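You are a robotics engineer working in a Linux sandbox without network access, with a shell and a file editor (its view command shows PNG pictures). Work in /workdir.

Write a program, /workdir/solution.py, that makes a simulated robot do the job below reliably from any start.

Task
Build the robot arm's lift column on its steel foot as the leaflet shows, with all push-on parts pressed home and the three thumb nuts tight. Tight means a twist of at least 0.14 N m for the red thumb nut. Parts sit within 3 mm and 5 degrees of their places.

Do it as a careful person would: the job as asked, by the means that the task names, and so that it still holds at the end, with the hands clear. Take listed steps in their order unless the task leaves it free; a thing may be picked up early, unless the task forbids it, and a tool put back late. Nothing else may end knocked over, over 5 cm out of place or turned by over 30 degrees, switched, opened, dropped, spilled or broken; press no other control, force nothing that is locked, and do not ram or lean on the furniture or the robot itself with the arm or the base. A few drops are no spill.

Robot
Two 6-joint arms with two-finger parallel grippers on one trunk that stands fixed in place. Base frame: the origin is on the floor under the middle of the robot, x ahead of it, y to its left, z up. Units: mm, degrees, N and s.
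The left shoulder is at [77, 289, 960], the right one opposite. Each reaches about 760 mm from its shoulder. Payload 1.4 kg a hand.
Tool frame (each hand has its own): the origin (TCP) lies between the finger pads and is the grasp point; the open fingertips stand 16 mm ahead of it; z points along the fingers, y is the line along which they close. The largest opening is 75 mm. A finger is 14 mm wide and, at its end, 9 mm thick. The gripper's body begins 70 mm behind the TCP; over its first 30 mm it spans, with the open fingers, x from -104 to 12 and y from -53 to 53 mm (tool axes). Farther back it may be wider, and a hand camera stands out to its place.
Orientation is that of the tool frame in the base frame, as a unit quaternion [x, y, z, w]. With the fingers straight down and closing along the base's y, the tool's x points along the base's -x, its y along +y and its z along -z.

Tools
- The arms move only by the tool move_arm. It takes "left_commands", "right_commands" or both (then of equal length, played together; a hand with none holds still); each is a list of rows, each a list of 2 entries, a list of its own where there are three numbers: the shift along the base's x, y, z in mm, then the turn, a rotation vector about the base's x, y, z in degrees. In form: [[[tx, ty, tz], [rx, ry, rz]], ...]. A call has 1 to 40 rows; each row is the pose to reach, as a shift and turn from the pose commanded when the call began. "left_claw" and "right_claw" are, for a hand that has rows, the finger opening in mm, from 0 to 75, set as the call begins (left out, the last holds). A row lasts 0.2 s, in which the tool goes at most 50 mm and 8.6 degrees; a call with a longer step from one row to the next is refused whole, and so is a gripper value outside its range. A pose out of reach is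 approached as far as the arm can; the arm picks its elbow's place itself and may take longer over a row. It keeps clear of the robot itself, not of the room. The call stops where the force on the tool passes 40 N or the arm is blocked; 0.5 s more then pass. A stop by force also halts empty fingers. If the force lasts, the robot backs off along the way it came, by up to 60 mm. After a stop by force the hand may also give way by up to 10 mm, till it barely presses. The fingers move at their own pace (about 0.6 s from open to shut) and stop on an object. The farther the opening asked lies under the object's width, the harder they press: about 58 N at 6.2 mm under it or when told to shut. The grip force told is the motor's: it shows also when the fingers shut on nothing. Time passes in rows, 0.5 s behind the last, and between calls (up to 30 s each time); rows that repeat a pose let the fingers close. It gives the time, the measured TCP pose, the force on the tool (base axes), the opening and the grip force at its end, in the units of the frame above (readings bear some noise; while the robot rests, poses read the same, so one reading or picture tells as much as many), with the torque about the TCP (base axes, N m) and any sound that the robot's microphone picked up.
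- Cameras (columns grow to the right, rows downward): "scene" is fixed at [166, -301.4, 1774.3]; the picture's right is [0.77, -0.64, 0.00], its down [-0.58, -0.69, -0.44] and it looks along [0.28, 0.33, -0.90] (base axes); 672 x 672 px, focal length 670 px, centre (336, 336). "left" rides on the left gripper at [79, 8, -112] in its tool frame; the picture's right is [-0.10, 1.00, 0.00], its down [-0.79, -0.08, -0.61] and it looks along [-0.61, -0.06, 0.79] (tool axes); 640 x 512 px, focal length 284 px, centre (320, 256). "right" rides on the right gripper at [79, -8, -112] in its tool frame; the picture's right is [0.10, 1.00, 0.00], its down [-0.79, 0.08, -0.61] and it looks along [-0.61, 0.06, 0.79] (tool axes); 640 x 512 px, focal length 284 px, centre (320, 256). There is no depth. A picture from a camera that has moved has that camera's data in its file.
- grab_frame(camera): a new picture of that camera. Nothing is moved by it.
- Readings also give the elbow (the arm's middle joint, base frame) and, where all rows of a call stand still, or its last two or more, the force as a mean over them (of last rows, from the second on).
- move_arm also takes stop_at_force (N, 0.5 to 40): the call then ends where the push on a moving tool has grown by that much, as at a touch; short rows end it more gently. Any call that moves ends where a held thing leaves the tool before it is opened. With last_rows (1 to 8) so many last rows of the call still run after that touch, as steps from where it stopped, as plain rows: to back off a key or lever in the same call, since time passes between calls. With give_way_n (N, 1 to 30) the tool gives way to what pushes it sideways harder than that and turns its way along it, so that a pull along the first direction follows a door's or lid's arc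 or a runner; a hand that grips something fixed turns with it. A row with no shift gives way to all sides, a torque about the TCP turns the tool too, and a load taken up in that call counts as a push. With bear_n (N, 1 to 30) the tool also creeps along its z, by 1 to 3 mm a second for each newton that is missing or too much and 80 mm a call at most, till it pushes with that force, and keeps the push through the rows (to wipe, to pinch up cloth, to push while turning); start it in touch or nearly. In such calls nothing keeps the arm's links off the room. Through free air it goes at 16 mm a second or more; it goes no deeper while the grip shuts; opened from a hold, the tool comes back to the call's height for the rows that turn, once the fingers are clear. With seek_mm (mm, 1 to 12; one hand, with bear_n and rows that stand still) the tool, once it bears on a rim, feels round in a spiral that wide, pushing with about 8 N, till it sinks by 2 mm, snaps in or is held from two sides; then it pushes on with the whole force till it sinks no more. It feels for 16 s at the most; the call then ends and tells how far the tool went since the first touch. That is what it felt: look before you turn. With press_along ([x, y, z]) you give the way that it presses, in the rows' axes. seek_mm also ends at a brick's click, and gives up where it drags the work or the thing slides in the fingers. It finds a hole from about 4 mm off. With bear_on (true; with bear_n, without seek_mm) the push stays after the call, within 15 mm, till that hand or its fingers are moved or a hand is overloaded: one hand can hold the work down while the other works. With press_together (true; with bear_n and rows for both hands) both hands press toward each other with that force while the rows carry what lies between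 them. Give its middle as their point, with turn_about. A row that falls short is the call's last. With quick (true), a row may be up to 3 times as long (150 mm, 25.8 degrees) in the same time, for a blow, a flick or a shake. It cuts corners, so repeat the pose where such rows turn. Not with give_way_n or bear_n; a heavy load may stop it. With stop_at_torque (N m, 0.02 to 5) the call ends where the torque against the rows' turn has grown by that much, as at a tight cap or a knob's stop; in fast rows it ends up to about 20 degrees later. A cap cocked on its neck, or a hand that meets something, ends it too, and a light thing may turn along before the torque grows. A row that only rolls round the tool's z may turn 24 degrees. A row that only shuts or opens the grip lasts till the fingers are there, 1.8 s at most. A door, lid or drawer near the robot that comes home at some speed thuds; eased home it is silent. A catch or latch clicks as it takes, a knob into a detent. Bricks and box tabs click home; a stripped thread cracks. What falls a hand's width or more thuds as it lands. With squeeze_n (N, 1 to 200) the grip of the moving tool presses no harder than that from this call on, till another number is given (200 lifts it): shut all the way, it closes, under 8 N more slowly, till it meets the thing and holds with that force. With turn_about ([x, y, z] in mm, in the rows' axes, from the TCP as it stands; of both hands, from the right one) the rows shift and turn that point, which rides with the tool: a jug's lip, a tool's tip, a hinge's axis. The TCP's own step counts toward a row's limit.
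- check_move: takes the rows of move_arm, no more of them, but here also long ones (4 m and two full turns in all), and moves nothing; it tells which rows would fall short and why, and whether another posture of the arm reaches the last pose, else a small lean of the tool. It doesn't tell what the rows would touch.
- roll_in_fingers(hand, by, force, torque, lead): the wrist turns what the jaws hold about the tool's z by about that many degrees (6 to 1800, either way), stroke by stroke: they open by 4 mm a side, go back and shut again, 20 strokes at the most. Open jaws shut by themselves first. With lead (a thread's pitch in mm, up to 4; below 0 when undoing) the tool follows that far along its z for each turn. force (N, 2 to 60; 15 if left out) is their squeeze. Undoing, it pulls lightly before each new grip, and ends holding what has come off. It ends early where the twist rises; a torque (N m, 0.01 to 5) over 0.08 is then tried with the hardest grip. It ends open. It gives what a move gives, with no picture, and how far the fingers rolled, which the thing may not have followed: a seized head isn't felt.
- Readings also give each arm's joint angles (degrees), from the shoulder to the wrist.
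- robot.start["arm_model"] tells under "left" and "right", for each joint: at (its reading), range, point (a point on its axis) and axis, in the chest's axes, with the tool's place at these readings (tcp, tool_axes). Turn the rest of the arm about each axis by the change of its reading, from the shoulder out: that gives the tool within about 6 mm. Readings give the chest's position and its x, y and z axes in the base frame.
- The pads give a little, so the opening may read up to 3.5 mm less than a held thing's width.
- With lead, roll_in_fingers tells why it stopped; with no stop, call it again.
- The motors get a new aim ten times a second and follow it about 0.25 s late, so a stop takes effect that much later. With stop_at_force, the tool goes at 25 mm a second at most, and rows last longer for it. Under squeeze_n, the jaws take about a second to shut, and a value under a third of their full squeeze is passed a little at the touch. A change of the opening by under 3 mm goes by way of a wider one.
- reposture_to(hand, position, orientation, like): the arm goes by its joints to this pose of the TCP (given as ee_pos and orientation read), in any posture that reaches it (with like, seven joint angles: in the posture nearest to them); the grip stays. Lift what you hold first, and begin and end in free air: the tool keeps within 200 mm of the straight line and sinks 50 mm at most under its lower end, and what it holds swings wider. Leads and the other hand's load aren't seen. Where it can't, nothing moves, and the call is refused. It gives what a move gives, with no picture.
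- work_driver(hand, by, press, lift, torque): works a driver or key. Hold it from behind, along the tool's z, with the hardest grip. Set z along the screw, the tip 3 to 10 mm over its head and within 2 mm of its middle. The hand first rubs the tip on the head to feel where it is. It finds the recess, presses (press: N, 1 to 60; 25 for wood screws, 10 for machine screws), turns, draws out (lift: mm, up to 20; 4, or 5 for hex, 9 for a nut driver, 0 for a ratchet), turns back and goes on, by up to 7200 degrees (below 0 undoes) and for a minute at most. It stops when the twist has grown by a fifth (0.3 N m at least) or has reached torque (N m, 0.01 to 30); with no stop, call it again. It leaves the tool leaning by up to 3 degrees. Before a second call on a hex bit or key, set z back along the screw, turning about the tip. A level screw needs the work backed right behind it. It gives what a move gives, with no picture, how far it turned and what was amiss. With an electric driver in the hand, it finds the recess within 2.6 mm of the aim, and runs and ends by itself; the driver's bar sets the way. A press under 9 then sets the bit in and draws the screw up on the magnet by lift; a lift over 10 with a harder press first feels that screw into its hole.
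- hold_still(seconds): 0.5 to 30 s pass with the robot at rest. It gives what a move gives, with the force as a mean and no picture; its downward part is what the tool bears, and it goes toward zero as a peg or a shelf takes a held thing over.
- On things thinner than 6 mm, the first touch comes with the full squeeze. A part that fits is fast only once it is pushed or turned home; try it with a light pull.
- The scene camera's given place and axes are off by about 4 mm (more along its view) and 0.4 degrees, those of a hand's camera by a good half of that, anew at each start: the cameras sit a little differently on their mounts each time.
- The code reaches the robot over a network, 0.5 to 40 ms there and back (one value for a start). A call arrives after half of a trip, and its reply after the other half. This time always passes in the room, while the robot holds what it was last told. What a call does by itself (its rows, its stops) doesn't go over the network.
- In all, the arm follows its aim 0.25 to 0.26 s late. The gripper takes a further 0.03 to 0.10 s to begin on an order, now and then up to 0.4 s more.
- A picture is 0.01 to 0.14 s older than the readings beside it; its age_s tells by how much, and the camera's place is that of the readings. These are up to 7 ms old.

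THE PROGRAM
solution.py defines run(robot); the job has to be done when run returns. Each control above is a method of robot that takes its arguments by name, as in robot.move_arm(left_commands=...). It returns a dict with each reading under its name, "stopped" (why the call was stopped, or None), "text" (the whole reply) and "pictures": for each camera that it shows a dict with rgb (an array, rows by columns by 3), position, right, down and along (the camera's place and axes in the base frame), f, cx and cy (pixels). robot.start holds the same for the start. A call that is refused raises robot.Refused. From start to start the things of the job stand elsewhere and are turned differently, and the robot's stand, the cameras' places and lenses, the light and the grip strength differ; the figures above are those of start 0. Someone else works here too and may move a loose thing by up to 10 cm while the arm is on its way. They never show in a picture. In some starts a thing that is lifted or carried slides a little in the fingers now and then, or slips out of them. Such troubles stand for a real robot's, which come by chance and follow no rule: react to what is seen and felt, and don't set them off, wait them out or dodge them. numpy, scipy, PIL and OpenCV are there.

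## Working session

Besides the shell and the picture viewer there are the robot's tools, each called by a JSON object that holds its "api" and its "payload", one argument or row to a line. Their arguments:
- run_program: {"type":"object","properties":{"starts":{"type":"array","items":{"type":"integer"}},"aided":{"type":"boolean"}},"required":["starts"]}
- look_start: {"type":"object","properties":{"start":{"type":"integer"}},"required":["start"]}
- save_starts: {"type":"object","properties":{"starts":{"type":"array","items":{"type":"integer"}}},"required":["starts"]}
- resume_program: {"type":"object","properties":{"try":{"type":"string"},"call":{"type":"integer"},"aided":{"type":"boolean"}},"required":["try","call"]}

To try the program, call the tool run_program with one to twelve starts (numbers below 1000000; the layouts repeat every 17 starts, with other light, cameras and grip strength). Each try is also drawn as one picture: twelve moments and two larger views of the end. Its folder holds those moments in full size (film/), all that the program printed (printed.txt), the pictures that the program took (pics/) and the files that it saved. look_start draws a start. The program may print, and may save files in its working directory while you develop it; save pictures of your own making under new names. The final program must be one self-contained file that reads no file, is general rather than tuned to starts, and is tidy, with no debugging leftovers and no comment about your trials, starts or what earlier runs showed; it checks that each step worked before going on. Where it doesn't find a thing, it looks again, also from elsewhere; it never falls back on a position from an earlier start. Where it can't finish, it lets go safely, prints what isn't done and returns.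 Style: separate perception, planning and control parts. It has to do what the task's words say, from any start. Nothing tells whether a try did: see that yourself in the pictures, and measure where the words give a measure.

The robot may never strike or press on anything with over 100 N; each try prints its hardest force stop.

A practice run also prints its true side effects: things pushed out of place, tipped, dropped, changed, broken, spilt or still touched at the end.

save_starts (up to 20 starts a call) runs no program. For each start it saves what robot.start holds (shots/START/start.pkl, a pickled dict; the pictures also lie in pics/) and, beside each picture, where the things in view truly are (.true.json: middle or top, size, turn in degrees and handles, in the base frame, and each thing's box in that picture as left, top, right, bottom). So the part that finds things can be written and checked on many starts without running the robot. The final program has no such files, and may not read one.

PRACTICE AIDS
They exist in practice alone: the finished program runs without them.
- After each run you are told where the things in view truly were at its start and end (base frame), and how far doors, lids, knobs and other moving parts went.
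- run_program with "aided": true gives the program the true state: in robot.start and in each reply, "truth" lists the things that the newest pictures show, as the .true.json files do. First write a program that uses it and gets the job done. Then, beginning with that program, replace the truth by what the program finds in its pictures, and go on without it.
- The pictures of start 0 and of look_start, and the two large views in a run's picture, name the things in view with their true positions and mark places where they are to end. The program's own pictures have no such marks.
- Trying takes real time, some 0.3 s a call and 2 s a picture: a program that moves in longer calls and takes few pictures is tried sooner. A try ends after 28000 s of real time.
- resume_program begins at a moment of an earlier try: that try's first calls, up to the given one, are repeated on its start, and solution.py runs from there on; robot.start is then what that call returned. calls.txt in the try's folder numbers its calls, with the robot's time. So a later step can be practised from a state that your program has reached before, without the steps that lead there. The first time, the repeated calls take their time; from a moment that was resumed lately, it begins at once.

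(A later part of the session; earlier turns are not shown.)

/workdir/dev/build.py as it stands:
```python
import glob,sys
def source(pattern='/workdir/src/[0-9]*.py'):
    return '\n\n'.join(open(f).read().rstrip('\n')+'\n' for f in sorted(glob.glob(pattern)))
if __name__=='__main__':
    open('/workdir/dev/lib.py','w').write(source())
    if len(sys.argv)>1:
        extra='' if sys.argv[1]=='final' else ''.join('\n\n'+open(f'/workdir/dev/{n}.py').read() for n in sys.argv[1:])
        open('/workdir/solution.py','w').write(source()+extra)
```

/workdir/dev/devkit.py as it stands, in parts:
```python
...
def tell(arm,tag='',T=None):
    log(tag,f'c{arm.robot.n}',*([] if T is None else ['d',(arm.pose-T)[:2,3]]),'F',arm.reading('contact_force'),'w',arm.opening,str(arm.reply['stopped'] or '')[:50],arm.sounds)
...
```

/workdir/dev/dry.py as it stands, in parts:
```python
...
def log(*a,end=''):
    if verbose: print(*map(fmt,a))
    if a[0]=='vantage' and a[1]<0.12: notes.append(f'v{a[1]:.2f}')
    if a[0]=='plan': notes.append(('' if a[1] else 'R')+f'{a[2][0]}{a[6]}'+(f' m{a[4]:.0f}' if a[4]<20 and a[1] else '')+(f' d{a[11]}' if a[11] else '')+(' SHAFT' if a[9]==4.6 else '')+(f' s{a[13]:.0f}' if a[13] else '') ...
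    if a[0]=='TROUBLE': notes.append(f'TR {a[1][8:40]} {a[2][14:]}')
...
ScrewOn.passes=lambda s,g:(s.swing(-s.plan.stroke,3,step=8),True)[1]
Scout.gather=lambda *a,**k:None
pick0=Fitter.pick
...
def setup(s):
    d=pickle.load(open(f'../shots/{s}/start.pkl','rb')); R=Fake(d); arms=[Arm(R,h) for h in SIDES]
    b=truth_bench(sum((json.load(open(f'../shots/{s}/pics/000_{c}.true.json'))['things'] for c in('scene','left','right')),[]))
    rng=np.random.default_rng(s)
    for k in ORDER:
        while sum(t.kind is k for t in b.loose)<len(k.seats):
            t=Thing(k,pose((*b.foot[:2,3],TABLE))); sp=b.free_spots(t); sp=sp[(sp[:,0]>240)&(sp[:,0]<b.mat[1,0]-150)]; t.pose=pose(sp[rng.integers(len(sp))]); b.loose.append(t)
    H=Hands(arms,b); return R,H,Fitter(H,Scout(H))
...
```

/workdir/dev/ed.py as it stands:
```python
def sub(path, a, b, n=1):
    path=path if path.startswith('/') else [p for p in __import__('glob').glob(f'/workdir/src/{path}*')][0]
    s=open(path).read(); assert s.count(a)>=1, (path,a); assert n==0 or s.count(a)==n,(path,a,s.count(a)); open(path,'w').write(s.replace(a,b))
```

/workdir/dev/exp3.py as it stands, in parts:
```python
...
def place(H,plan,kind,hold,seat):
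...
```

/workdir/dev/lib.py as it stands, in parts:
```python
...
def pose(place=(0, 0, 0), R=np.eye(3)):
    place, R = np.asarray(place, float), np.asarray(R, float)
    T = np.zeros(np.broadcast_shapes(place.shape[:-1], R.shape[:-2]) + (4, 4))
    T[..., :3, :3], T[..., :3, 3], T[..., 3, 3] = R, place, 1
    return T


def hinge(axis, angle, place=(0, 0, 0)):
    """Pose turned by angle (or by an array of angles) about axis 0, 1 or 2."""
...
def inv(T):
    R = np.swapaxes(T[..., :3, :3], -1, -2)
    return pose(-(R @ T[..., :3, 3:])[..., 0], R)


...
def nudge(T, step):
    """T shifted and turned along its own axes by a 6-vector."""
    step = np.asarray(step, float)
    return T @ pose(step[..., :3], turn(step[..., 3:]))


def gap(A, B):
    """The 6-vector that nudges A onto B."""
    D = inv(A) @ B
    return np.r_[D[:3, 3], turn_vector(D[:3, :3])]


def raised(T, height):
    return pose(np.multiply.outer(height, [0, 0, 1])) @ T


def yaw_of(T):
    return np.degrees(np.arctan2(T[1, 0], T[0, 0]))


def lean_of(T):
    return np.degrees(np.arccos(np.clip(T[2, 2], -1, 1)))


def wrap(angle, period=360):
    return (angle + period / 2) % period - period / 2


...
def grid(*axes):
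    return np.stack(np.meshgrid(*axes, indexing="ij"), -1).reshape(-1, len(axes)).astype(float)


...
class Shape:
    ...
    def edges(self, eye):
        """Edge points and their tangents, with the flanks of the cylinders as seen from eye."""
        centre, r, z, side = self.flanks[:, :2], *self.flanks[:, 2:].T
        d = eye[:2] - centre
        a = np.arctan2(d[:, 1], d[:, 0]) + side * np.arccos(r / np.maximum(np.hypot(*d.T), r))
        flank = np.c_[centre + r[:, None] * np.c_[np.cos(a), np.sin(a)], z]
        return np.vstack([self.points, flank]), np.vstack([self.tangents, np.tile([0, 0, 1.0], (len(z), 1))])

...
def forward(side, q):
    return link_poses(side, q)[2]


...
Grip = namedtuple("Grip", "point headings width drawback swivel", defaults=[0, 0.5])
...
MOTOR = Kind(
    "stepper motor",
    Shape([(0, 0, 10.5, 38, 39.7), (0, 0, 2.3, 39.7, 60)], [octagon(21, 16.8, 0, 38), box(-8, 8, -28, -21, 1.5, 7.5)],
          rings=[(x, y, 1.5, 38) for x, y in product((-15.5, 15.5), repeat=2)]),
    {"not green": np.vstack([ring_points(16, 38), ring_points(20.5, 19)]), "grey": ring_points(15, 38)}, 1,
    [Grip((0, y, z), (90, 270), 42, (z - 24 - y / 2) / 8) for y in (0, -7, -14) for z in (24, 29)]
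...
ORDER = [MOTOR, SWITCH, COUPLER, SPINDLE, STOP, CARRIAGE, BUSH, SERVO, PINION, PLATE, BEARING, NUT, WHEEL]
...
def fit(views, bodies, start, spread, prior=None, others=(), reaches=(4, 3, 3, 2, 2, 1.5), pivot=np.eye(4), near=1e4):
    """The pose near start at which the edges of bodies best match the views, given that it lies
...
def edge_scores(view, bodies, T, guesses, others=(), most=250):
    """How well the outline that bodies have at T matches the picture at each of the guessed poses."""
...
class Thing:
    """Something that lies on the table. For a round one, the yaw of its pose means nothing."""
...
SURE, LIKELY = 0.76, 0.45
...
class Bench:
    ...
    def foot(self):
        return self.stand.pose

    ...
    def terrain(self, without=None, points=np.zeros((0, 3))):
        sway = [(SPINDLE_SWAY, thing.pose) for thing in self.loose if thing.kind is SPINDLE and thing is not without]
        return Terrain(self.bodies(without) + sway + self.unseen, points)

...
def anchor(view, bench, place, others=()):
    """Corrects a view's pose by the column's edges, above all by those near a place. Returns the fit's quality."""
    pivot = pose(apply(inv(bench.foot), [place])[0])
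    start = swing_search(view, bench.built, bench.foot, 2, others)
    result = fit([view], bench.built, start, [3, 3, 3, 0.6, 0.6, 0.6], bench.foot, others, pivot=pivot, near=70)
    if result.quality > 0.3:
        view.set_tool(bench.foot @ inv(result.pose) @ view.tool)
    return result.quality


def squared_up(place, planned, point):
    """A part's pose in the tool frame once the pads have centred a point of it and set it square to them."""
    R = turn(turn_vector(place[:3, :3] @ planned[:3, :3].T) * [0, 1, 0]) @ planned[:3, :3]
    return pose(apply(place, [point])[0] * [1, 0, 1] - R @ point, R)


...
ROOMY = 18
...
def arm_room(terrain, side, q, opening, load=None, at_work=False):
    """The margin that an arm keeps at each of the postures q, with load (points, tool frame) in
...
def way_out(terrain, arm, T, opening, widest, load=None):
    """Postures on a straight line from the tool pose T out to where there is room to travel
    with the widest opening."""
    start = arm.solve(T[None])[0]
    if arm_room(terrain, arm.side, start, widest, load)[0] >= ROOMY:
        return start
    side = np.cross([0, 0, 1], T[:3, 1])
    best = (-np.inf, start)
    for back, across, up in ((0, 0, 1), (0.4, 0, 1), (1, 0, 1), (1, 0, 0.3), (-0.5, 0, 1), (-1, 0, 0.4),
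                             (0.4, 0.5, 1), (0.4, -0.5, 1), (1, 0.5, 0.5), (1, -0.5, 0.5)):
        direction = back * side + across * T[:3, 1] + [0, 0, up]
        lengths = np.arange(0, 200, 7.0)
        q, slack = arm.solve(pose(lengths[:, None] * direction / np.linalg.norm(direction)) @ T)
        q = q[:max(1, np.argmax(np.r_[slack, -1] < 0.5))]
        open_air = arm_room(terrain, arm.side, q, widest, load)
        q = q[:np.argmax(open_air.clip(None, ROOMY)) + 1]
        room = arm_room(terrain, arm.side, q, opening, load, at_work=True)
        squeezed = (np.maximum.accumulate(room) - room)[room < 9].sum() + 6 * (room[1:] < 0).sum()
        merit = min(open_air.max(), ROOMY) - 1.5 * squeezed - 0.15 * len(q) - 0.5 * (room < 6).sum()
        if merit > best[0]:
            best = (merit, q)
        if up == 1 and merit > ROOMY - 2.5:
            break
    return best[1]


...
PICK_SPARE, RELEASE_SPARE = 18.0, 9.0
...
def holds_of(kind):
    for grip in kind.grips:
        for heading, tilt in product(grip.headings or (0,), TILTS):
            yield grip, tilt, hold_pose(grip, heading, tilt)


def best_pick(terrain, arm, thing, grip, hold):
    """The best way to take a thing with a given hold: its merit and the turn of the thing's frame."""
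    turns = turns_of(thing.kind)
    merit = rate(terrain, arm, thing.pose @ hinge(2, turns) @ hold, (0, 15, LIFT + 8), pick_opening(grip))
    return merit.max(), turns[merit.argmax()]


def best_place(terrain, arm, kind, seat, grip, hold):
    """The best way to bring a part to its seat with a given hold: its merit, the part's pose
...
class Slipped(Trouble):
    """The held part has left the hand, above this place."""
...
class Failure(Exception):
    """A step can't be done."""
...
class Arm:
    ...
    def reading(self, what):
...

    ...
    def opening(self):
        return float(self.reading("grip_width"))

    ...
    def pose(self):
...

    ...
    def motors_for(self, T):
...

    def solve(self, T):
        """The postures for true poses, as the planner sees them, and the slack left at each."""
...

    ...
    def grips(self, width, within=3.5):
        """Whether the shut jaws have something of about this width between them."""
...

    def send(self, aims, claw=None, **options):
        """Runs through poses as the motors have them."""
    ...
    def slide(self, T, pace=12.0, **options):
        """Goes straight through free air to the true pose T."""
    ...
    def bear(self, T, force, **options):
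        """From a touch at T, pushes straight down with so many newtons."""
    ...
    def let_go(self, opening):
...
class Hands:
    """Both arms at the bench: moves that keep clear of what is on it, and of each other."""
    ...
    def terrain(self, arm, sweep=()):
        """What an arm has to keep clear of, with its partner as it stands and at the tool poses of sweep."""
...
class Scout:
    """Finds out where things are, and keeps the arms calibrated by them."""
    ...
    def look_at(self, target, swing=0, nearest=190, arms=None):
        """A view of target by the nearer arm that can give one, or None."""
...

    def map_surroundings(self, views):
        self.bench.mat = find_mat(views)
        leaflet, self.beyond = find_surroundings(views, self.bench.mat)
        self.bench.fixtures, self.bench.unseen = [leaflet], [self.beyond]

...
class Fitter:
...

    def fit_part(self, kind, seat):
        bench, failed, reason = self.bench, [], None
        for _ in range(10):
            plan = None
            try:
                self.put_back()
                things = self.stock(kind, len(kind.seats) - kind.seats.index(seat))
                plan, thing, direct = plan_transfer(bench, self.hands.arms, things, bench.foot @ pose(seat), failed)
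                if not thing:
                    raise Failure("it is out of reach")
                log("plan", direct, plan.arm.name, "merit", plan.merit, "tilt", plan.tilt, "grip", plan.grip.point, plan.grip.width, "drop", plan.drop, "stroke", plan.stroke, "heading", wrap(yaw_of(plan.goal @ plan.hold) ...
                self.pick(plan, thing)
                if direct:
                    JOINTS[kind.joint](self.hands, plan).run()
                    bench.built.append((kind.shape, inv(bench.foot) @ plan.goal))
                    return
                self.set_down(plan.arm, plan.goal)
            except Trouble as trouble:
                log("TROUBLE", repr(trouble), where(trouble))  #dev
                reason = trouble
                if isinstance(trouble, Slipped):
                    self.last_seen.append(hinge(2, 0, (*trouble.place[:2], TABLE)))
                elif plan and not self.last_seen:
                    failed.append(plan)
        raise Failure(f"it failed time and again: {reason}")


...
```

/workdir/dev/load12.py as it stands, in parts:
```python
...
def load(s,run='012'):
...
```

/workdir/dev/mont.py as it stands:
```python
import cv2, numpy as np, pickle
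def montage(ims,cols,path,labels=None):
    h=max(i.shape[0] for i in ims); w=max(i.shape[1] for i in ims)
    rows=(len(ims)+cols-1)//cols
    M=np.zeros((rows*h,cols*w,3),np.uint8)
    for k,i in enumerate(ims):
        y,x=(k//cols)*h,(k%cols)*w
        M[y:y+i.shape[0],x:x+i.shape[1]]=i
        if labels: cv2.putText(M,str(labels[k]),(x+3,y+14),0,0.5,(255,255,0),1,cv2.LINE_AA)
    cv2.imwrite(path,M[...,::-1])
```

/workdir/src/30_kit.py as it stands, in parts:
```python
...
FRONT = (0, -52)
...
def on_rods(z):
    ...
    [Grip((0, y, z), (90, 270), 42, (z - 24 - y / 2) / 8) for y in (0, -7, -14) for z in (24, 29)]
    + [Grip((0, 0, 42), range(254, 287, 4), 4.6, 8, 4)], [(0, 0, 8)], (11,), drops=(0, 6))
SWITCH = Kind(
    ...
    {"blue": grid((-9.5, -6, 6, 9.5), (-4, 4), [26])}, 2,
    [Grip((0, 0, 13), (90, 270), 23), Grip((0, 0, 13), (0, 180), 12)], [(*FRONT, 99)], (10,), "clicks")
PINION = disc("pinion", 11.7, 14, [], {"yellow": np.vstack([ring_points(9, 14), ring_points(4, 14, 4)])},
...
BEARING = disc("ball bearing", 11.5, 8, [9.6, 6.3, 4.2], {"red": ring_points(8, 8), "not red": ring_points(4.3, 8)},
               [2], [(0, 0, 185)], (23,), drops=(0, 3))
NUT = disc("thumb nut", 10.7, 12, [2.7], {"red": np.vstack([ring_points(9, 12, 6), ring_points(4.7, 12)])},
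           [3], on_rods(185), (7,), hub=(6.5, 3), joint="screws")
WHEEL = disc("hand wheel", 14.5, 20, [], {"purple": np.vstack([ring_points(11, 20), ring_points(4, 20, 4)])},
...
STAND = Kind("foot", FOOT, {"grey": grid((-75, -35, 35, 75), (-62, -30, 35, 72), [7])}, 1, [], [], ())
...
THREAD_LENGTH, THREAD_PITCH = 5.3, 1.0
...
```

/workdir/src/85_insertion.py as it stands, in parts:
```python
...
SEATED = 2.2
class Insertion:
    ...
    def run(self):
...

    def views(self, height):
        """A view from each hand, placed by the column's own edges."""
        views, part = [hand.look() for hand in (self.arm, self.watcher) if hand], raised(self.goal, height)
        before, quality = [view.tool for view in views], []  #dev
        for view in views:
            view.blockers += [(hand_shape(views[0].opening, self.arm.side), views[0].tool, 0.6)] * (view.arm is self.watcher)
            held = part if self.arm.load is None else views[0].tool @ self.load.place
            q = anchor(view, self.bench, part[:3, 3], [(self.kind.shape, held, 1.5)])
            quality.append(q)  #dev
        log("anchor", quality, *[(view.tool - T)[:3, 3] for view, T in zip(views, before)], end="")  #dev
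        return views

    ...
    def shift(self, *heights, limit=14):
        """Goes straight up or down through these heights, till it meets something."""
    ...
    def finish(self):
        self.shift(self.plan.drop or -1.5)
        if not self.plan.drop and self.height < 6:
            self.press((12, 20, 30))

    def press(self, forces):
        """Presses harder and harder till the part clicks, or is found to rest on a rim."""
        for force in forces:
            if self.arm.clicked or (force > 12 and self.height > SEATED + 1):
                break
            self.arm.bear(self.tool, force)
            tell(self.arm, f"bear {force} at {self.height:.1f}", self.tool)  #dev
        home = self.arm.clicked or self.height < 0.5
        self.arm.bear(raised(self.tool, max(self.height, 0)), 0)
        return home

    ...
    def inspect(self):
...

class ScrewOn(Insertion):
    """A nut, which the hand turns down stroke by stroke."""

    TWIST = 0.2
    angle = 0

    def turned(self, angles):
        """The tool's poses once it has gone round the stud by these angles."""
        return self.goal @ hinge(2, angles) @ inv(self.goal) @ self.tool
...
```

```bash
sleep 330; cat /workdir/tmp/o1.txt /workdir/tmp/o2.txt | tail -n +3
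```

```text
S 2: moto Rl8 r60; swit Rr45 l32; coup r56; spin r45; stop l45 d60; stop r45 d30; stop l-21; carr l-21; bear l60 m13; bear r32; bear r51; serv r39; pini r39; plat l45; bear l45 d3; nut l45 s72; nut r39 s108; nut r45 s84; whee r32; | calls 525 t 1075 cpu 67
S 3: moto Rr16 r-5 m11 d6 SHAFT; swit Rr-10 r24; coup r0; spin r8; stop l8 d60; stop r-21; stop r16 d60; carr l-18 d45; bear r32; bear r-18; bear r-15; serv r8; pini l-5; plat l8; bear r16 d3; nut l8 s156; nut r0 s156; nut l32 s156; whee r16; | calls 461 t 992 cpu 95
S 4: moto Rl8 l-18 d6 SHAFT; swit r32; coup r-15; spin r8; stop r-21; stop r-21; stop l8 d60; carr r8 d45; bear r-18; bear r-18; bear l32; serv r32; pini r0; plat l16; bear r8 d3; nut r16 s120; nut l32 s120; nut l32 s144; whee r16; | calls 466 t 978 cpu 85
S 5: moto r-15 d6 SHAFT; swit r32; coup r-5; spin r24; stop r-21; stop r-21; stop r45 d30; carr r16 d45; bear r32; bear r39; bear r-18; serv r8; pini r8; plat l32; bear r16 d3; nut r0 s156; nut r32 s132; nut r39 s156 v0.00; whee l24; | calls 440 t 922 cpu 56
S 6: moto Rr32 l60; swit r32; coup r-15; spin r39; stop l-26; stop r-21; stop l45 d30; carr l45; bear l45; bear r51; bear l-18; serv r39; pini r39; plat l16; bear l16 d3; nut l24 s132; nut l24 s132; nut l32 s144 v0.12; whee l32; | calls 471 t 994 cpu 67
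S 7: moto Rl32 r60; swit r32; coup r-15; spin r39; stop r45 d60; stop r-26; stop l-26; carr Rl0 r45; bear r51; bear r39; bear l39; serv r45; pini r-5; plat Rl8 l39; bear r32 d3; nut l45 s96; nut r24 s108; nut r45 s84; whee r32; | calls 527 t 1076 cpu 75
S 8: moto Rl24 l56; swit r32; coup r56; spin r39; stop l24 d60; stop r-21; stop r45 d60; carr r45; bear l45; bear r45; bear r56; serv l39; pini r39; plat l24; bear r32 d3; nut l39 s120 v0.11; nut l32 s108; nut l32 s132; whee l51; | calls 472 t 986 cpu 63
S 9: moto Rl16 r-21; swit r32; coup r-21; spin l8; stop l8 d45; stop r-26; stop l-21; carr l-26; bear l-18; bear r45; bear l-18; serv r-10; pini r32; plat l8; bear l0 d3; nut l0 s156; nut l0 s156; nut l51 s132 v0.00; whee l16; | calls 467 t 1000 cpu 77
S 10: moto l51 m16; swit r32; coup r-15; spin r16; stop l-21; stop r16 d60; stop l-21; carr l16 d45; bear r24; bear r45; bear l32; serv Rl0 l32; pini l0; plat l32; bear r16 d3; nut l24 s120; nut r8 s144; nut r24 s120; whee r16; | calls 468 t 976 cpu 76
S 11: moto ERR it is out of reach @; swit r-18; coup r-15; spin r24; stop r-21; stop r-21; stop r45 d30; carr l16 d10; bear l32; bear l-30; bear r39; serv ERR it is out of reach @; pini ERR it is out of reach @; plat l8; bear l16 d3; nut l8 s156; nut r32 s108; nut l0 s156; whee l16; | calls 386 t 832 cpu 83
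S 12: moto Rl16 l-18; swit l-5; coup Rr0 l-5; spin r32; stop r-21; stop l16 d60; stop r16 d60; carr l8 d45; bear l39; bear l32; bear r39; serv Rl0 l0; pini r32; plat l8; bear l8 d3; nut l0 s156; nut l0 s156; nut r39 s132; whee l24; | calls 475 t 1002 cpu 92
S 13: moto Rl8 r-26; swit r32; coup r-15; spin l8; stop l-26; stop l0 d60; stop l0 d45; carr l-26; bear l-21; bear r39; bear l-21; serv Rl-10 l32; pini r32; plat l8; bear l8 d3; nut l8 s156; nut l24 s156; nut l32 s144 v0.11; whee l32; | calls 471 t 1018 cpu 71
S 14: moto Rl39 r60; swit r32; coup r56; spin r39; stop l24 d60; stop r-21; stop l39 d45; carr l24 d45; bear r45; bear r32; bear r45; serv r39; pini r-10; plat l32; bear r32 d3; nut l39 s108; nut r24 s120; nut r45 s120; whee l45; | calls 474 t 995 cpu 72
S 15: moto ERR it is out of reach @; swit Rr51 l32; coup r56; spin r39; stop l39 d60; stop r-21; stop l45 d30; carr l45; bear l45; bear r45; bear r51; serv r39; pini l-10; plat l32; bear l45 d3; nut r45 s108; nut l39 s120; nut l39 s144; whee r32; | calls 452 t 943 cpu 59
S 16: moto r-21 m19 d6 SHAFT; swit r32; coup r-15; spin r24; stop r-21; stop r-21; stop r16 d60; carr r16 d45; bear r-21; bear r39; bear r24; serv r39; pini r0; plat l24; bear r24 d3; nut r24 s132; nut r16 s156; 
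```

```bash
cd /workdir/dev; cat > t33.py <<'E'
from dry import *
import lib
STEPS=[(k,x) for k in ORDER for x in k.seats]
def stage(s,i):
    R,H,F=setup(s); b=H.bench
    for kind,seat in STEPS[:i]:
        b.built.append((kind.shape,pose(seat))); b.loose.remove([t for t in b.loose if t.kind is kind][0])
    return H,b,*STEPS[i]
def table(s,i,grips=None,pick=True):
    H,b,kind,seat=stage(s,i); ter=b.terrain(); print('S',s,kind.name,b.foot[:2,3],yaw_of(b.foot))
    thing=[t for t in b.loose if t.kind is kind][0]; print('  lies',thing.pose[:2,3],yaw_of(thing.pose)); t2=b.terrain(thing)
    if grips: kind.grips=grips
    for arm in H.arms:
        P=[];Q=[]
        for g,tilt,h in holds_of(kind):
            m=best_place(ter,arm,kind,b.foot@pose(seat),g,h); tag=(g.point,g.width,int(wrap(yaw_of(h)-180)),tilt)
            if m[0]>0: P.append((round(m[0]),m[2],*tag))
            m=best_pick(t2,arm,thing,g,h)
            if m[0]>0: Q.append((round(m[0]),*tag))
        print('  ',arm.name,'place',len(P),sorted(P)[::-1][:5]); 
        if pick: print('     pick',len(Q),sorted(Q)[::-1][:4])
if __name__=='__main__':
    table(15,0); table(11,0); table(11,11); table(11,12)
    D=[Grip((0,0,z),(45,135,225,315),53.5) for z in (24,30)]
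    for s in (15,11,3,4,5,16,10): table(s,0,D,False)
E
python t33.py 2>&1 | cut -c1-260
```

```text
S 15 stepper motor [443.  10.] -90.0
  lies [594.5   58.18] -87.0
   left place 22 [(13, 0, (0, -14, 29), 42, 90, 60), (13, 0, (0, -14, 24), 42, 90, 60), (11, 0, (0, 0, 29), 42, 90, 60), (11, 0, (0, 0, 29), 42, 90, 56), (11, 0, (0, 0, 24), 42, 90, 60)]
     pick 0 []
   right place 24 [(13, 0, (0, -14, 29), 42, 90, 60), (13, 0, (0, -14, 24), 42, 90, 60), (11, 0, (0, 0, 29), 42, 90, 60), (11, 0, (0, 0, 29), 42, 90, 56), (11, 0, (0, 0, 24), 42, 90, 60)]
     pick 0 []
S 11 stepper motor [349.04  34.11] 12.0
  lies [501.31  68.14] -71.0
   left place 42 [(15, 6, (0, 0, 42), 4.6, -94, -18), (15, 6, (0, 0, 42), 4.6, -98, -15), (15, 6, (0, 0, 42), 4.6, -98, -18), (15, 6, (0, 0, 42), 4.6, -102, -15), (15, 6, (0, 0, 42), 4.6, -102, -18)]
     pick 0 []
   right place 57 [(15, 6, (0, 0, 42), 4.6, -78, -18), (14, 6, (0, 0, 42), 4.6, -73, -15), (14, 6, (0, 0, 42), 4.6, -73, -18), (14, 6, (0, 0, 42), 4.6, -73, -21), (14, 6, (0, 0, 42), 4.6, -78, -15)]
     pick 0 []
S 11 servo [349.04  34.11] 12.0
  lies [ 663. -196.] 74.0
   left place 8 [(16, 0, (0, 0, 13), 23, 90, 8), (16, 0, (0, 0, 13), 23, 90, 0), (16, 0, (0, 0, 13), 23, -90, 8), (16, 0, (0, 0, 13), 23, -90, 0), (15, 0, (0, 0, 13), 23, 90, 16)]
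     pick 0 []
   right place 32 [(16, 0, (0, 0, 13), 23, 90, 39), (16, 0, (0, 0, 13), 23, -90, 39), (15, 0, (0, 0, 13), 23, 90, 60), (15, 0, (0, 0, 13), 23, 90, 56), (15, 0, (0, 0, 13), 23, 90, 51)]
     pick 0 []
S 11 pinion [349.04  34.11] 12.0
  lies [ 579. -148.] -172.0
   left place 17 [(16, 0, (0, 0, 4), 23.4, 0, 16), (16, 0, (0, 0, 4), 23.4, 0, 8), (15, 0, (0, 0, 4), 23.4, 0, 0), (15, 0, (0, 0, 4), 23.4, 0, -5), (15, 0, (0, 0, 4), 23.4, 0, -10)]
     pick 0 []
   right place 17 [(16, 0, (0, 0, 4), 23.4, 0, 60), (16, 0, (0, 0, 4), 23.4, 0, 56), (16, 0, (0, 0, 4), 23.4, 0, 51), (16, 0, (0, 0, 4), 23.4, 0, 45), (16, 0, (0, 0, 4), 23.4, 0, 39)]
     pick 0 []
S 15 stepper motor [443.  10.] -90.0
  lies [594.5   58.18] -87.0
   left place 0 []
   right place 0 []
S 11 stepper motor [349.04  34.11] 12.0
  lies [501.31  68.14] -71.0
   left place 0 []
   right place 0 []
S 3 stepper motor [281.01  44.26] -93.0
  lies [423.06  79.09] 123.00000000000001
   left place 0 []
   right place 0 []
S 4 stepper motor [347.   -31.83] -92.0
  lies [481.5   50.94] -91.0
   left place 0 []
   right place 0 []
S 5 stepper motor [382.99 -65.65] 94.0
  lies [ 416.75 -283.27] 159.0
   left place 0 []
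   right place 0 []
S 16 stepper motor [360.   -29.17] -88.0
  lies [ 553.04 -216.64] 16.0
   left place 0 []
   right place 0 []
S 10 stepper motor [343.  10.] -90.0
  lies [484.48 180.63] -96.00000000000001
   left place 0 []
   right place 0 []
```

```bash
cd /workdir/dev; python - <<'E'
import cv2
from mont import montage
ims=[cv2.resize(cv2.imread(f'../shots/{s}/pics/000_scene.png')[40:400,180:560,::-1],None,fx=2,fy=2,interpolation=cv2.INTER_CUBIC) for s in (15,11)]
montage(ims,2,'../tmp/a.png')
E
python - <<'E'
import json
for s in (15,11):
    T=json.load(open(f'/workdir/shots/{s}/pics/000_scene.true.json'))['things']
    print([(t['name'].split()[-1],t['centre'][:2],t['yaw']) for t in T])
E
```

```text
[('foot', [448.0, 10.0], -90.0), ('motor', [591.0, 58.0], -87.0), ('carriage', [426.0, 225.0], -101.0), ('servo', [485.0, -245.0], -70.0), ('plate', [572.0, 225.0], -90.0), ('bearing', [336.0, 37.0], -31.0), ('stop', [390.0, -123.0], -33.0), ('bearing', [589.0, -139.0], -82.0), ('stop', [333.0, -242.0], -23.0), ('bearing', [394.0, -255.0], -103.0), ('stop', [385.0, -198.0], 64.0), ('bearing', [565.0, -229.0], -137.0), ('coupler', [486.0, -104.0], -7.0), ('spindle', [593.0, -45.0], -90.0), ('module', [721.0, -289.0], 32.0), ('pinion', [339.0, -71.0], 93.0)]
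[('foot', [348.0, 39.0], 12.0), ('motor', [498.0, 67.0], -71.0), ('carriage', [277.0, 264.0], 52.0), ('servo', [663.0, -196.0], 74.0), ('plate', [474.0, 252.0], -95.0), ('bearing', [317.0, -156.0], -158.0), ('stop', [402.0, -260.0], 167.0), ('bearing', [215.0, 97.0], -171.0), ('stop', [232.0, -119.0], 149.0), ('bearing', [485.0, -80.0], 123.0), ('stop', [528.0, -140.0], 85.0), ('bearing', [320.0, -216.0], -57.0), ('coupler', [467.0, -169.0], -40.0), ('spindle', [493.0, 5.0], -90.0), ('module', [247.0, -195.0], -41.0), ('pinion', [579.0, -148.0], -172.0)]
```

View /workdir/tmp/a.png

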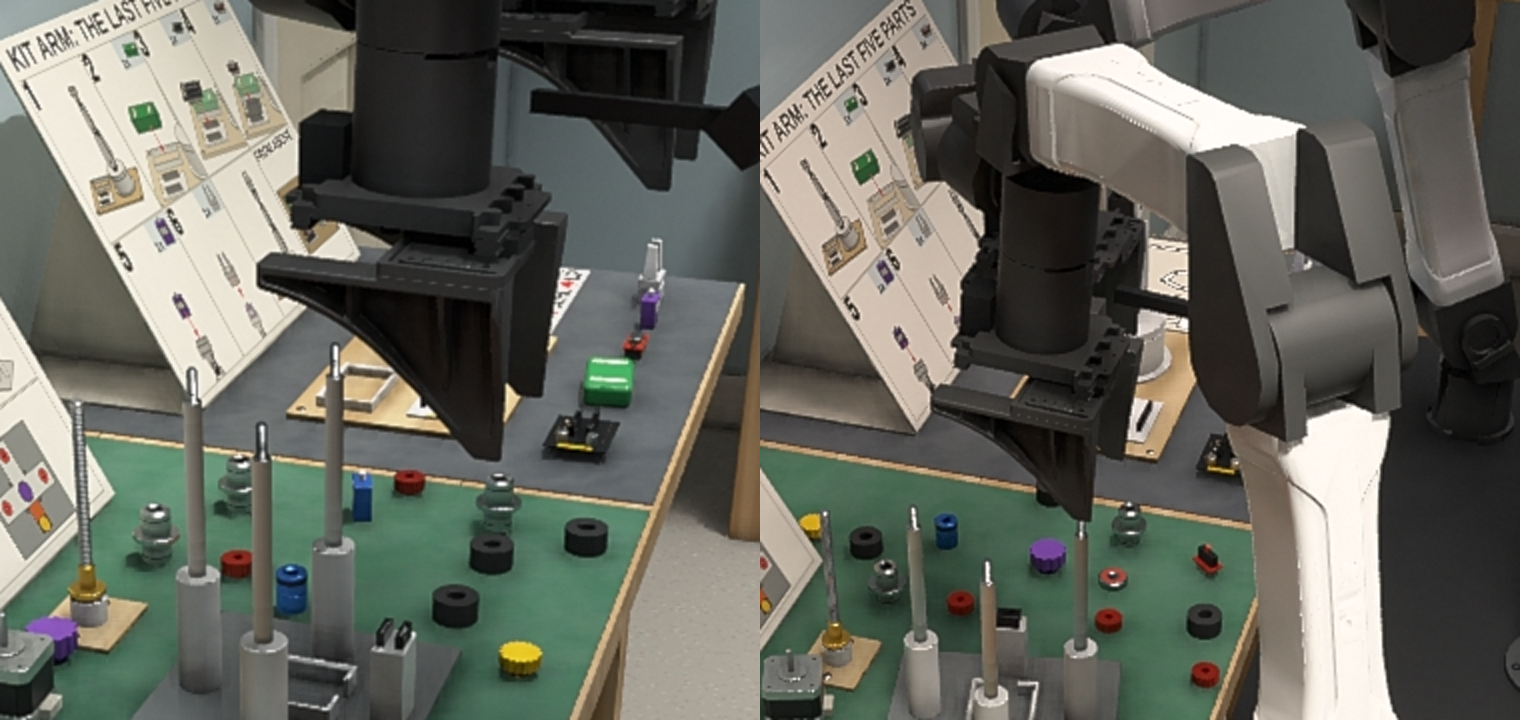

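```bash
cd /workdir/dev; cat > /tmp/e1.py <<'E'
from ed import sub
sub('50',"        merit = min(open_air.max(), ROOMY) - 1.5 * squeezed - 0.15 * len(q) - 0.5 * (room < 6).sum()\n",
"        merit = min(open_air.max(), ROOMY) - 1.5 * squeezed - 0.15 * len(q) - 0.5 * (room < 6).sum() - 500 * (open_air.max() < 0)\n")
sub('30',"""    + [Grip((0, 0, 42), range(254, 287, 4), 4.6, 8, 4)], [(0, 0, 8)], (11,), drops=(0, 6))""",
"""    + [Grip((0, 0, 26), (0, 180), 42, 1), Grip((0, 0, 42), (*range(0, 250, 18), *range(254, 287, 4), *range(300, 360, 15)), 4.6, 8, 4)],
    [(0, 0, 8)], (11,), drops=(0, 6))""")
sub('30',"""[(*FRONT, 99)], (10,), "clicks")""","""[(*FRONT, 99)], (10,))""")
sub('30',"""[2], [(0, 0, 185)], (23,), drops=(0, 3))""","""[2], [(0, 0, 185)], (23,), joint="lies", drops=[3])""")
sub('30',"""[3], on_rods(185)""","""[4.5], on_rods(185)""")
sub('85',"self.press((12, 20, 30))","self.press((10, 18))")
sub('85',"""            if self.arm.clicked or (force > 12 and self.height > SEATED + 1):
                break
""","""            if self.arm.clicked or (force > 12 and self.height > SEATED + 1) or (self.kind.joint != "clicks" and self.height < 0):
                break
""")
s=open('/workdir/src/85_insertion.py').read()
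s=s[:s.index('class ScrewOn')]+'''class LayIn(Insertion):
    """A ring on the spindle, which the fingers can't follow into its pocket. It is let go just above
    that, and pressed flat with their tips."""

    def release(self):
        arm, top = self.arm, self.kind.height - self.load.grip.point[2]
        arm.let_go(self.load.grip.width + RELEASE_SPARE)
        if self.height < top + 4:
            arm.slide(raised(self.tool, top + 7))
            arm.let_go(13)
            arm.slide(raised(self.tool, top + 2), 4)
            arm.bear(raised(self.tool, top), 10)
            tell(arm, f"tap at {self.height - top:.1f}", self.tool)  #dev
            arm.bear(raised(self.tool, top + 3), 0)
        super().release()


class ScrewOn(Insertion):
    """A nut, which the hand turns down stroke by stroke."""

    TWIST, SPARE = 0.17, 15
    angle = strokes = misses = 0

    def turned(self, angles):
        """The tool's poses once it has gone round the nut by these angles."""
        axis = pose((self.tool @ self.load.place)[:3, 3])
        return axis @ hinge(2, angles) @ inv(axis) @ self.tool

    def sweep(self):
        return self.turned(-np.arange(0, self.plan.stroke + 1, 12))

    def swing(self, angle, height, wait=0, step=14, **options):
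        """Takes the hand round the nut to an angle, after waiting for so many rows. Tells why it stopped short."""
        n = int(abs(angle - self.angle) / step) + 1
        poses = raised(self.turned(np.r_[np.full(wait + 1, self.angle), np.linspace(self.angle, angle, n + 1)[1:]]), height)
        cut = self.arm.send(forward(self.arm.side, self.arm.motors_for(poses)[0]), quick=step > 8, **options)
        self.angle = angle + wrap(yaw_of(self.arm.pose @ inv(poses[-1]))) * bool(cut)
        log(f"swing {self.angle:.0f} z {height:.1f}", (self.arm.pose - raised(self.turned(self.angle), height))[:3, 3], self.arm.reading("contact_force"), str(self.arm.reading("wrist_torque")[2]), self.arm.opening, str(cut or "")[17:40], self.arm.sounds)  #dev
        return cut

    def passes(self, gate):
        """Turns the nut on the stud's end, and tries by a light pull whether the thread has taken."""
        self.shift(gate + 3, THREAD_LENGTH - 2.5)
        self.swing(-self.plan.stroke, THREAD_LENGTH - 2.5, step=8)
        self.swing(self.angle, THREAD_LENGTH + 7, 1, 8)
        seen, sureness = self.inspect()
        log("pull", self.height, seen, sureness, truth_foot(self.arm.robot))  #dev
        if self.height + (seen if sureness > LIKELY else self.height - 2) < 2 * THREAD_LENGTH + 7.5:
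            return True
        self.swing(0, THREAD_LENGTH + 7)
        return False

    def centre(self, height):
        """With the jaws open round the nut, sees how far the hand is off and makes up for that."""
        should = raised(self.goal @ self.plan.hold, height)
        off = (self.views(height - 2, [self.arm])[0].tool - should)[:3, 3]
        log("centre", off, truth_foot(self.arm.robot))  #dev
        self.tool = pose(-off.clip(-6, 6)) @ self.tool

    def stroke(self, height, **options):
        """Goes back with open jaws and turns the nut on. Tells whether its twist has stopped the hand."""
        self.swing(0, height + 2, 1, claw=self.load.grip.width + self.SPARE)
        if self.strokes % 7 in (0, 1)[:1 + (self.strokes < 2)] or self.misses:
            self.centre(height + 2)
        cut = self.swing(-self.plan.stroke, height, claw=0, **options)
        self.strokes += 1
        self.misses = 0 if self.arm.grips(self.load.grip.width) else self.misses + 1
        if self.misses > 2:
            raise Slipped(self.goal[:3, 3])
        return "torque" in str(cut) and not self.misses

    def finish(self):
        """Runs the nut down with a light grip, then turns it till the twist stops the hand at once."""
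        lead, stops = self.plan.stroke / 360 * THREAD_PITCH, 0
        self.swing(self.angle, THREAD_LENGTH - 1, step=8)
        self.tool = pose((self.tool @ self.load.place - self.goal)[:3, 3]) @ self.goal @ self.plan.hold
        self.arm.load, self.load.place = None, inv(self.plan.hold)
        try:
            for height in np.arange(THREAD_LENGTH - 2 * lead, 0, -lead):
                self.stroke(height, wait=3, squeeze_n=18)
            for _ in range(int(4 / lead)):
                stopped = self.stroke(0, wait=5, step=6, squeeze_n=34, stop_at_torque=self.TWIST)
                if stopped and stops and self.angle > -45:
                    return
                stops += stopped
        finally:
            self.tool, self.angle = self.turned(self.angle), 0
        if not stops:
            self.release()
            raise Failure("it doesn't get tight")


JOINTS = {"slides": Insertion, "clicks": PushOn, "lies": LayIn, "screws": ScrewOn}
'''
open('/workdir/src/85_insertion.py','w').write(s)
sub('85','''    def views(self, height):
        """A view from each hand, placed by the column's own edges."""
        views, part = [hand.look() for hand in (self.arm, self.watcher) if hand], raised(self.goal, height)
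''','''    def views(self, height, hands=None):
        """A view from each hand, placed by the column's own edges."""
        views, part = [hand.look() for hand in hands or (self.arm, self.watcher) if hand], raised(self.goal, height)
''')
sub('85',"""            q = anchor(view, self.bench, part[:3, 3], [(self.kind.shape, held, 1.5)])
            quality.append(q)  #dev
""","""            anchor(view, self.bench, part[:3, 3], [(self.kind.shape, held, 1.5)])
            quality.append(anchor.quality)  #dev
""")
sub('49','''by those near a place. Returns the fit's quality."""''','''by those near a place."""''')
sub('49',"    return result.quality\n","    anchor.quality = result.quality  #dev\n")
sub('49','def squared_up(','''def refit_foot(view, bench):
    """Fits the column, which may have been shifted and turned a little on the table."""
    steps = np.arange(-24, 25, 3)
    guesses = nudge(bench.foot, grid(steps, steps, [0], [0], [0], steps[2:-2] / 1.5))
    start = guesses[edge_scores(view, bench.built, bench.foot, guesses, most=200).argmax()]
    fits = [fit([view], bench.built, T, [10, 10, 2, 0.5, 0.5, 4], reaches=(6, 4, 3, 2, 1.5)) for T in (bench.foot, start)]
    return fits[int(fits[1].quality > fits[0].quality + 0.05)]


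def squared_up(''')
sub('80','''    def map_surroundings(self''','''    def follow_foot(self):
        """Makes sure where the foot stands, for work on the column may shift it."""
        bench, steps = self.bench, []
        for look in [arm.look for arm in self.hands.arms] + [lambda: self.look_at(bench.foot[:3, 3])]:
            view = look()
            result = view and refit_foot(view, bench)
            if result: log("foot", result.quality, result.edges, gap(bench.foot, result.pose), truth_foot(view.arm.robot))  #dev
            if result and result.quality > 0.45 and result.edges > 250:
                steps.append(gap(bench.foot, result.pose) * [1, 1, 0, 0, 0, 1])
                if np.linalg.norm(steps[-1] * [1, 1, 0, 0, 0, 2]) < 3.5:
                    return
            if len(steps) == 2:
                break
        if steps:
            bench.stand = Thing(STAND, nudge(bench.foot, np.mean(steps, 0)))
            log("FOOT MOVED", np.mean(steps, 0))  #dev

    def map_surroundings(self''')
sub('88','''                    JOINTS[kind.joint](self.hands, plan).run()
                    bench.built.append((kind.shape, inv(bench.foot) @ plan.goal))
                    return
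''','''                    return self.put_on(plan, kind)
''')
sub('88','''    def fit_part(self''','''    def put_on(self, plan, kind):
        try:
            JOINTS[kind.joint](self.hands, plan).run()
            self.bench.built.append((kind.shape, inv(self.bench.foot) @ plan.goal))
        finally:
            self.scout.follow_foot()

    def fit_part(self''')
open('/workdir/dev/devkit.py','a').write('''def truth_foot(robot):
    F=[t for t in robot.truth if t['name']=='column foot']
    return (np.array(F[0]['centre']),F[0]['yaw'],F[0]['tilt']) if F else ()
''')
sub('/workdir/dev/dry.py',"Scout.gather=lambda *a,**k:None","Scout.gather=Scout.follow_foot=ScrewOn.centre=lambda *a,**k:None")
E
python /tmp/e1.py 2>&1 || PYTHONPATH=. python /tmp/e1.py; python build.py devkit exp11; tail -2 ../tmp/o2.txt | cut -c1-50; python dry.py 0-1 15 11 3; python dry.py 14-16 1
```

```text
Traceback (most recent call last):
  File "/tmp/e1.py", line 1, in <module>
    from ed import sub
ModuleNotFoundError: No module named 'ed'
S 15: moto ERR it is out of reach @; swit Rr51 l32
S 16: moto r-21 m19 d6 SHAFT; swit r32; coup r-15;
S 15: moto Rl51 r60; | calls 25 t 48 cpu 18
S 11: moto Rl51 l-18 TR 'there is no free way') put_on:2175>run:1861>travel:1645 l-18 TR 'there is no free way') put_on:2175>run:1861>travel:1645 l-18 TR 'there is no free way') put_on:2175>run:1861>travel:1645 l-18 d6 TR 'there is no free way') put_on:2175>run:1861>travel:1645 l-18 TR 'there is no free way') put_on:2175>run:1861>travel:1645 l-18 d6 SHAFT TR 'there is no free way') put_on:2175>run:1861>travel:1645 l-18 TR 'there is no free way') put_on:2175>run:1861>travel:1645 l-21 d6 TR 'there is no free way') put_on:2175>run:1861>travel:1645 l-18 d6 TR 'there is no free way') put_on:2175>run:1861>travel:1645 ERR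 it failed time and again: there is no free way @; | calls 99 t 114 cpu 116
S 3: moto Rl24 r-5 m11 d6 SHAFT; | calls 25 t 54 cpu 25
S 1: bear r16 d3; nut r24 s132; | calls 79 t 230 cpu 5
```

```bash
cd /workdir/dev; cat > t34.py <<'E'
from dry import *
import lib
R,H,F=setup(11); b=H.bench
r0=Hands.route
def route(s,arm,T,opening):
    legs=r0(s,arm,T,opening)
    if legs is None and arm.load:
        ter=s.terrain(arm); print('T',T[:3,3],'tilt',lean_of(T),'head',yaw_of(T)-180,'hand',arm.pose[:3,3],yaw_of(arm.pose)-180)
        out=way_out(ter,arm,arm.pose,opening,opening,arm.cargo); print('out',len(out),arm_room(ter,arm.side,out,opening,arm.cargo),out[-1])
        back=way_out(ter,arm,T,opening,opening,arm.cargo); print('back',len(back),arm_room(ter,arm.side,back,opening,arm.cargo),forward(arm.side,back[-1])[:3,3]-T[:3,3],back[-1])
        side=np.cross([0,0,1],T[:3,1])
        for bk,ac,up in ((0, 0, 1), (0.4, 0, 1), (1, 0, 1), (1, 0, 0.3), (-0.5, 0, 1), (-1, 0, 0.4),(0.4, 0.5, 1), (0.4, -0.5, 1), (1, 0.5, 0.5), (1, -0.5, 0.5)):
            d=bk*side+ac*T[:3,1]+[0,0,up]; q,sl=arm.solve(pose(np.arange(0,200,14.)[:,None]*d/np.linalg.norm(d))@T)
            print(bk,ac,up,sl.astype(int),arm_room(ter,arm.side,q,opening,arm.cargo),arm_room(ter,arm.side,q,opening,arm.cargo,True))
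        sys.exit()
    return legs
Hands.route=route
F.fit_part(MOTOR,MOTOR.seats[0])
E
python t34.py
```

```text
T [352.59  17.4  814.2 ] tilt 161.9978787959929 head -78.00000000000001 hand [398.89 268.58 815.2 ] -30.000363522327802
out 1 [18] [-10.53  48.74  79.24  69.05   5.91 -18.58]
back 3 [ 9  9 13] [-0.  0. 14.] [-50.15  63.92  47.14  84.97   8.3  -26.68]
0 0 1 [  5   2   0  -2  -5  -9 -13 -20 -24 -26 -27 -29 -30 -34 -40] [ 9 13 13 13 18 18 18 18 13 13 13 13  9  6 13] [13 13 13 18 18 18 18 18 18 18 18 13 13 24 24]
0.4 0 1 [  5   4   3   2   1   0   0  -2  -4  -5  -7  -9 -12 -14 -16] [ 9 13 13  6  6  4  0 -1 -1 -1 -1 -1 -1  6 18] [13 13 13  6  9  4  0 -1 -1 -1 -1 -1 -1 24 24]
1 0 1 [5 6 7 8 8 8 8 8 8 7 7 6 5 4 3] [ 9 13  2 -1 -1 -1 -1 -1 -1 -1  6  9 13 13 18] [13 13  2 -1 -1 -1 -1 -1 -1 -1  6  9  9 18 24]
1 0 0.3 [ 5  8 11 13 15 17 18 19 21 22 22 23 24 24 25] [ 9  9 -1 -1 -1 -1 -1 -1 -1 -1 -1 -1 -1 -1 -1] [13  9 -1 -1 -1 -1 -1 -1 -1 -1 -1 -1 -1 -1 -1]
-0.5 0 1 [   5    0   -4  -13  -17  -19  -26  -35  -44  -53  -63  -73  -82  -92 -103] [ 9  6  2  6 18 13 18 13 13  9  4  2  0 -1 -1] [13  6  2 18 24 18 18 13 13  9  4  2  0 -1 -1]
-1 0 0.4 [   5    0  -13  -14  -27  -40  -52  -65  -78  -90 -103 -116 -129 -142 -155] [ 9  0 -1 -1 -1 -1 -1 -1 -1  2  2  2  4  4  6] [13  0 -1 -1 -1 -1 -1 -1 -1  2  2  2  4  4  6]
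0.4 0.5 1 [  5   3   2   0  -1  -3  -5  -7 -10 -13 -17 -25 -26 -27 -28] [ 9  6  4 -1 -1 -1 -1 -1  2  6  9  9  9 18 24] [13  9  4 -1 -1 -1 -1 -1  2  6  9 13 24 24 24]
0.4 -0.5 1 [ 5  5  5  5  4  4  3  2  1  0 -1 -2 -4 -6 -7] [ 9  9  4 -1 -1 -1 -1 -1  4  9 13  9 13 18 24] [13  9  4 -1 -1 -1 -1 -1  2  9 13  9 24 24 24]
1 0.5 0.5 [ 5  7  8  9 10 11 11 12 12 12 13 13 13 13 13] [ 9  6 -1 -1 -1 -1 -1 -1 -1 -1 -1  0 -1  4 13] [13  9 -1 -1 -1 -1 -1 -1 -1 -1 -1 -1 -1  4 13]
1 -0.5 0.5 [ 5  8 10 12 14 15 17 18 18 19 19 19 19 19 19] [ 9  6 -1 -1 -1 -1 -1 -1 -1 -1 -1 -1 -1  4 13] [13  9 -1 -1 -1 -1 -1 -1 -1 -1 -1 -1 -1  4 13]
```

```bash
cd /workdir/dev; cat > /tmp/e1.py <<'E'
from ed import sub
sub('50','''    """Postures on a straight line from the tool pose T out to where there is room to travel
    with the widest opening."""''','''    """Postures on a straight line from the tool pose T out to where there is room to travel
    with the widest opening. Where the wrist needs it, the tool tilts on the way."""''')
sub('50','''    for back, across, up in ((0, 0, 1), (0.4, 0, 1), (1, 0, 1), (1, 0, 0.3), (-0.5, 0, 1), (-1, 0, 0.4),
                             (0.4, 0.5, 1), (0.4, -0.5, 1), (1, 0.5, 0.5), (1, -0.5, 0.5)):
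''','''    for back, across, up, tilting in WAYS_OUT:
''')
sub('50','def way_out(','''# Directions (back, across, up), and the degrees by which the tool tilts for each mm.
WAYS_OUT = [(0, 0, 1, 0), (0, 0, 1, 0.12), (0, 0, 1, 0.25), (0.2, 0, 1, 0.18), (0.4, 0, 1, 0), (1, 0, 1, 0), (1, 0, 0.3, 0),
            (-0.5, 0, 1, 0), (-1, 0, 0.4, 0), (0.4, 0.5, 1, 0), (0.4, -0.5, 1, 0), (1, 0.5, 0.5, 0), (1, -0.5, 0.5, 0)]


def way_out(''')
sub('50',"np.linalg.norm(direction)) @ T)","np.linalg.norm(direction)) @ T @ hinge(1, -tilting * lengths))")
sub('50',"""        merit = min(open_air.max(), ROOMY) - 1.5 * squeezed - 0.15 * len(q) - 0.5 * (room < 6).sum() - 500 * (open_air.max() < 0)
""","""        merit = min(open_air.max(), ROOMY) - 1.5 * squeezed - 0.15 * len(q) - 0.5 * (room < 6).sum()
        merit -= 500 * (open_air.max() < 0) + 4 * tilting
""")
E
PYTHONPATH=. python /tmp/e1.py; python build.py devkit exp11; python t34.py;  python dry.py 0-1 11
```

```text
S 11: moto Rl51 l-18 v0.00; | calls 23 t 43 cpu 18
```

```bash
cd /workdir/dev; echo '{"steps":[0,0],"60":{"list":[13,14,16]},"56":{"list":[13,14,17]},"52":{"list":[13,14,15]},"53":{"list":[13,14,17]},"58":{"list":[13,14,15]},"62":{"list":[0,13,14,16]}}' > cfg.json
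```

```text
(no output)
```

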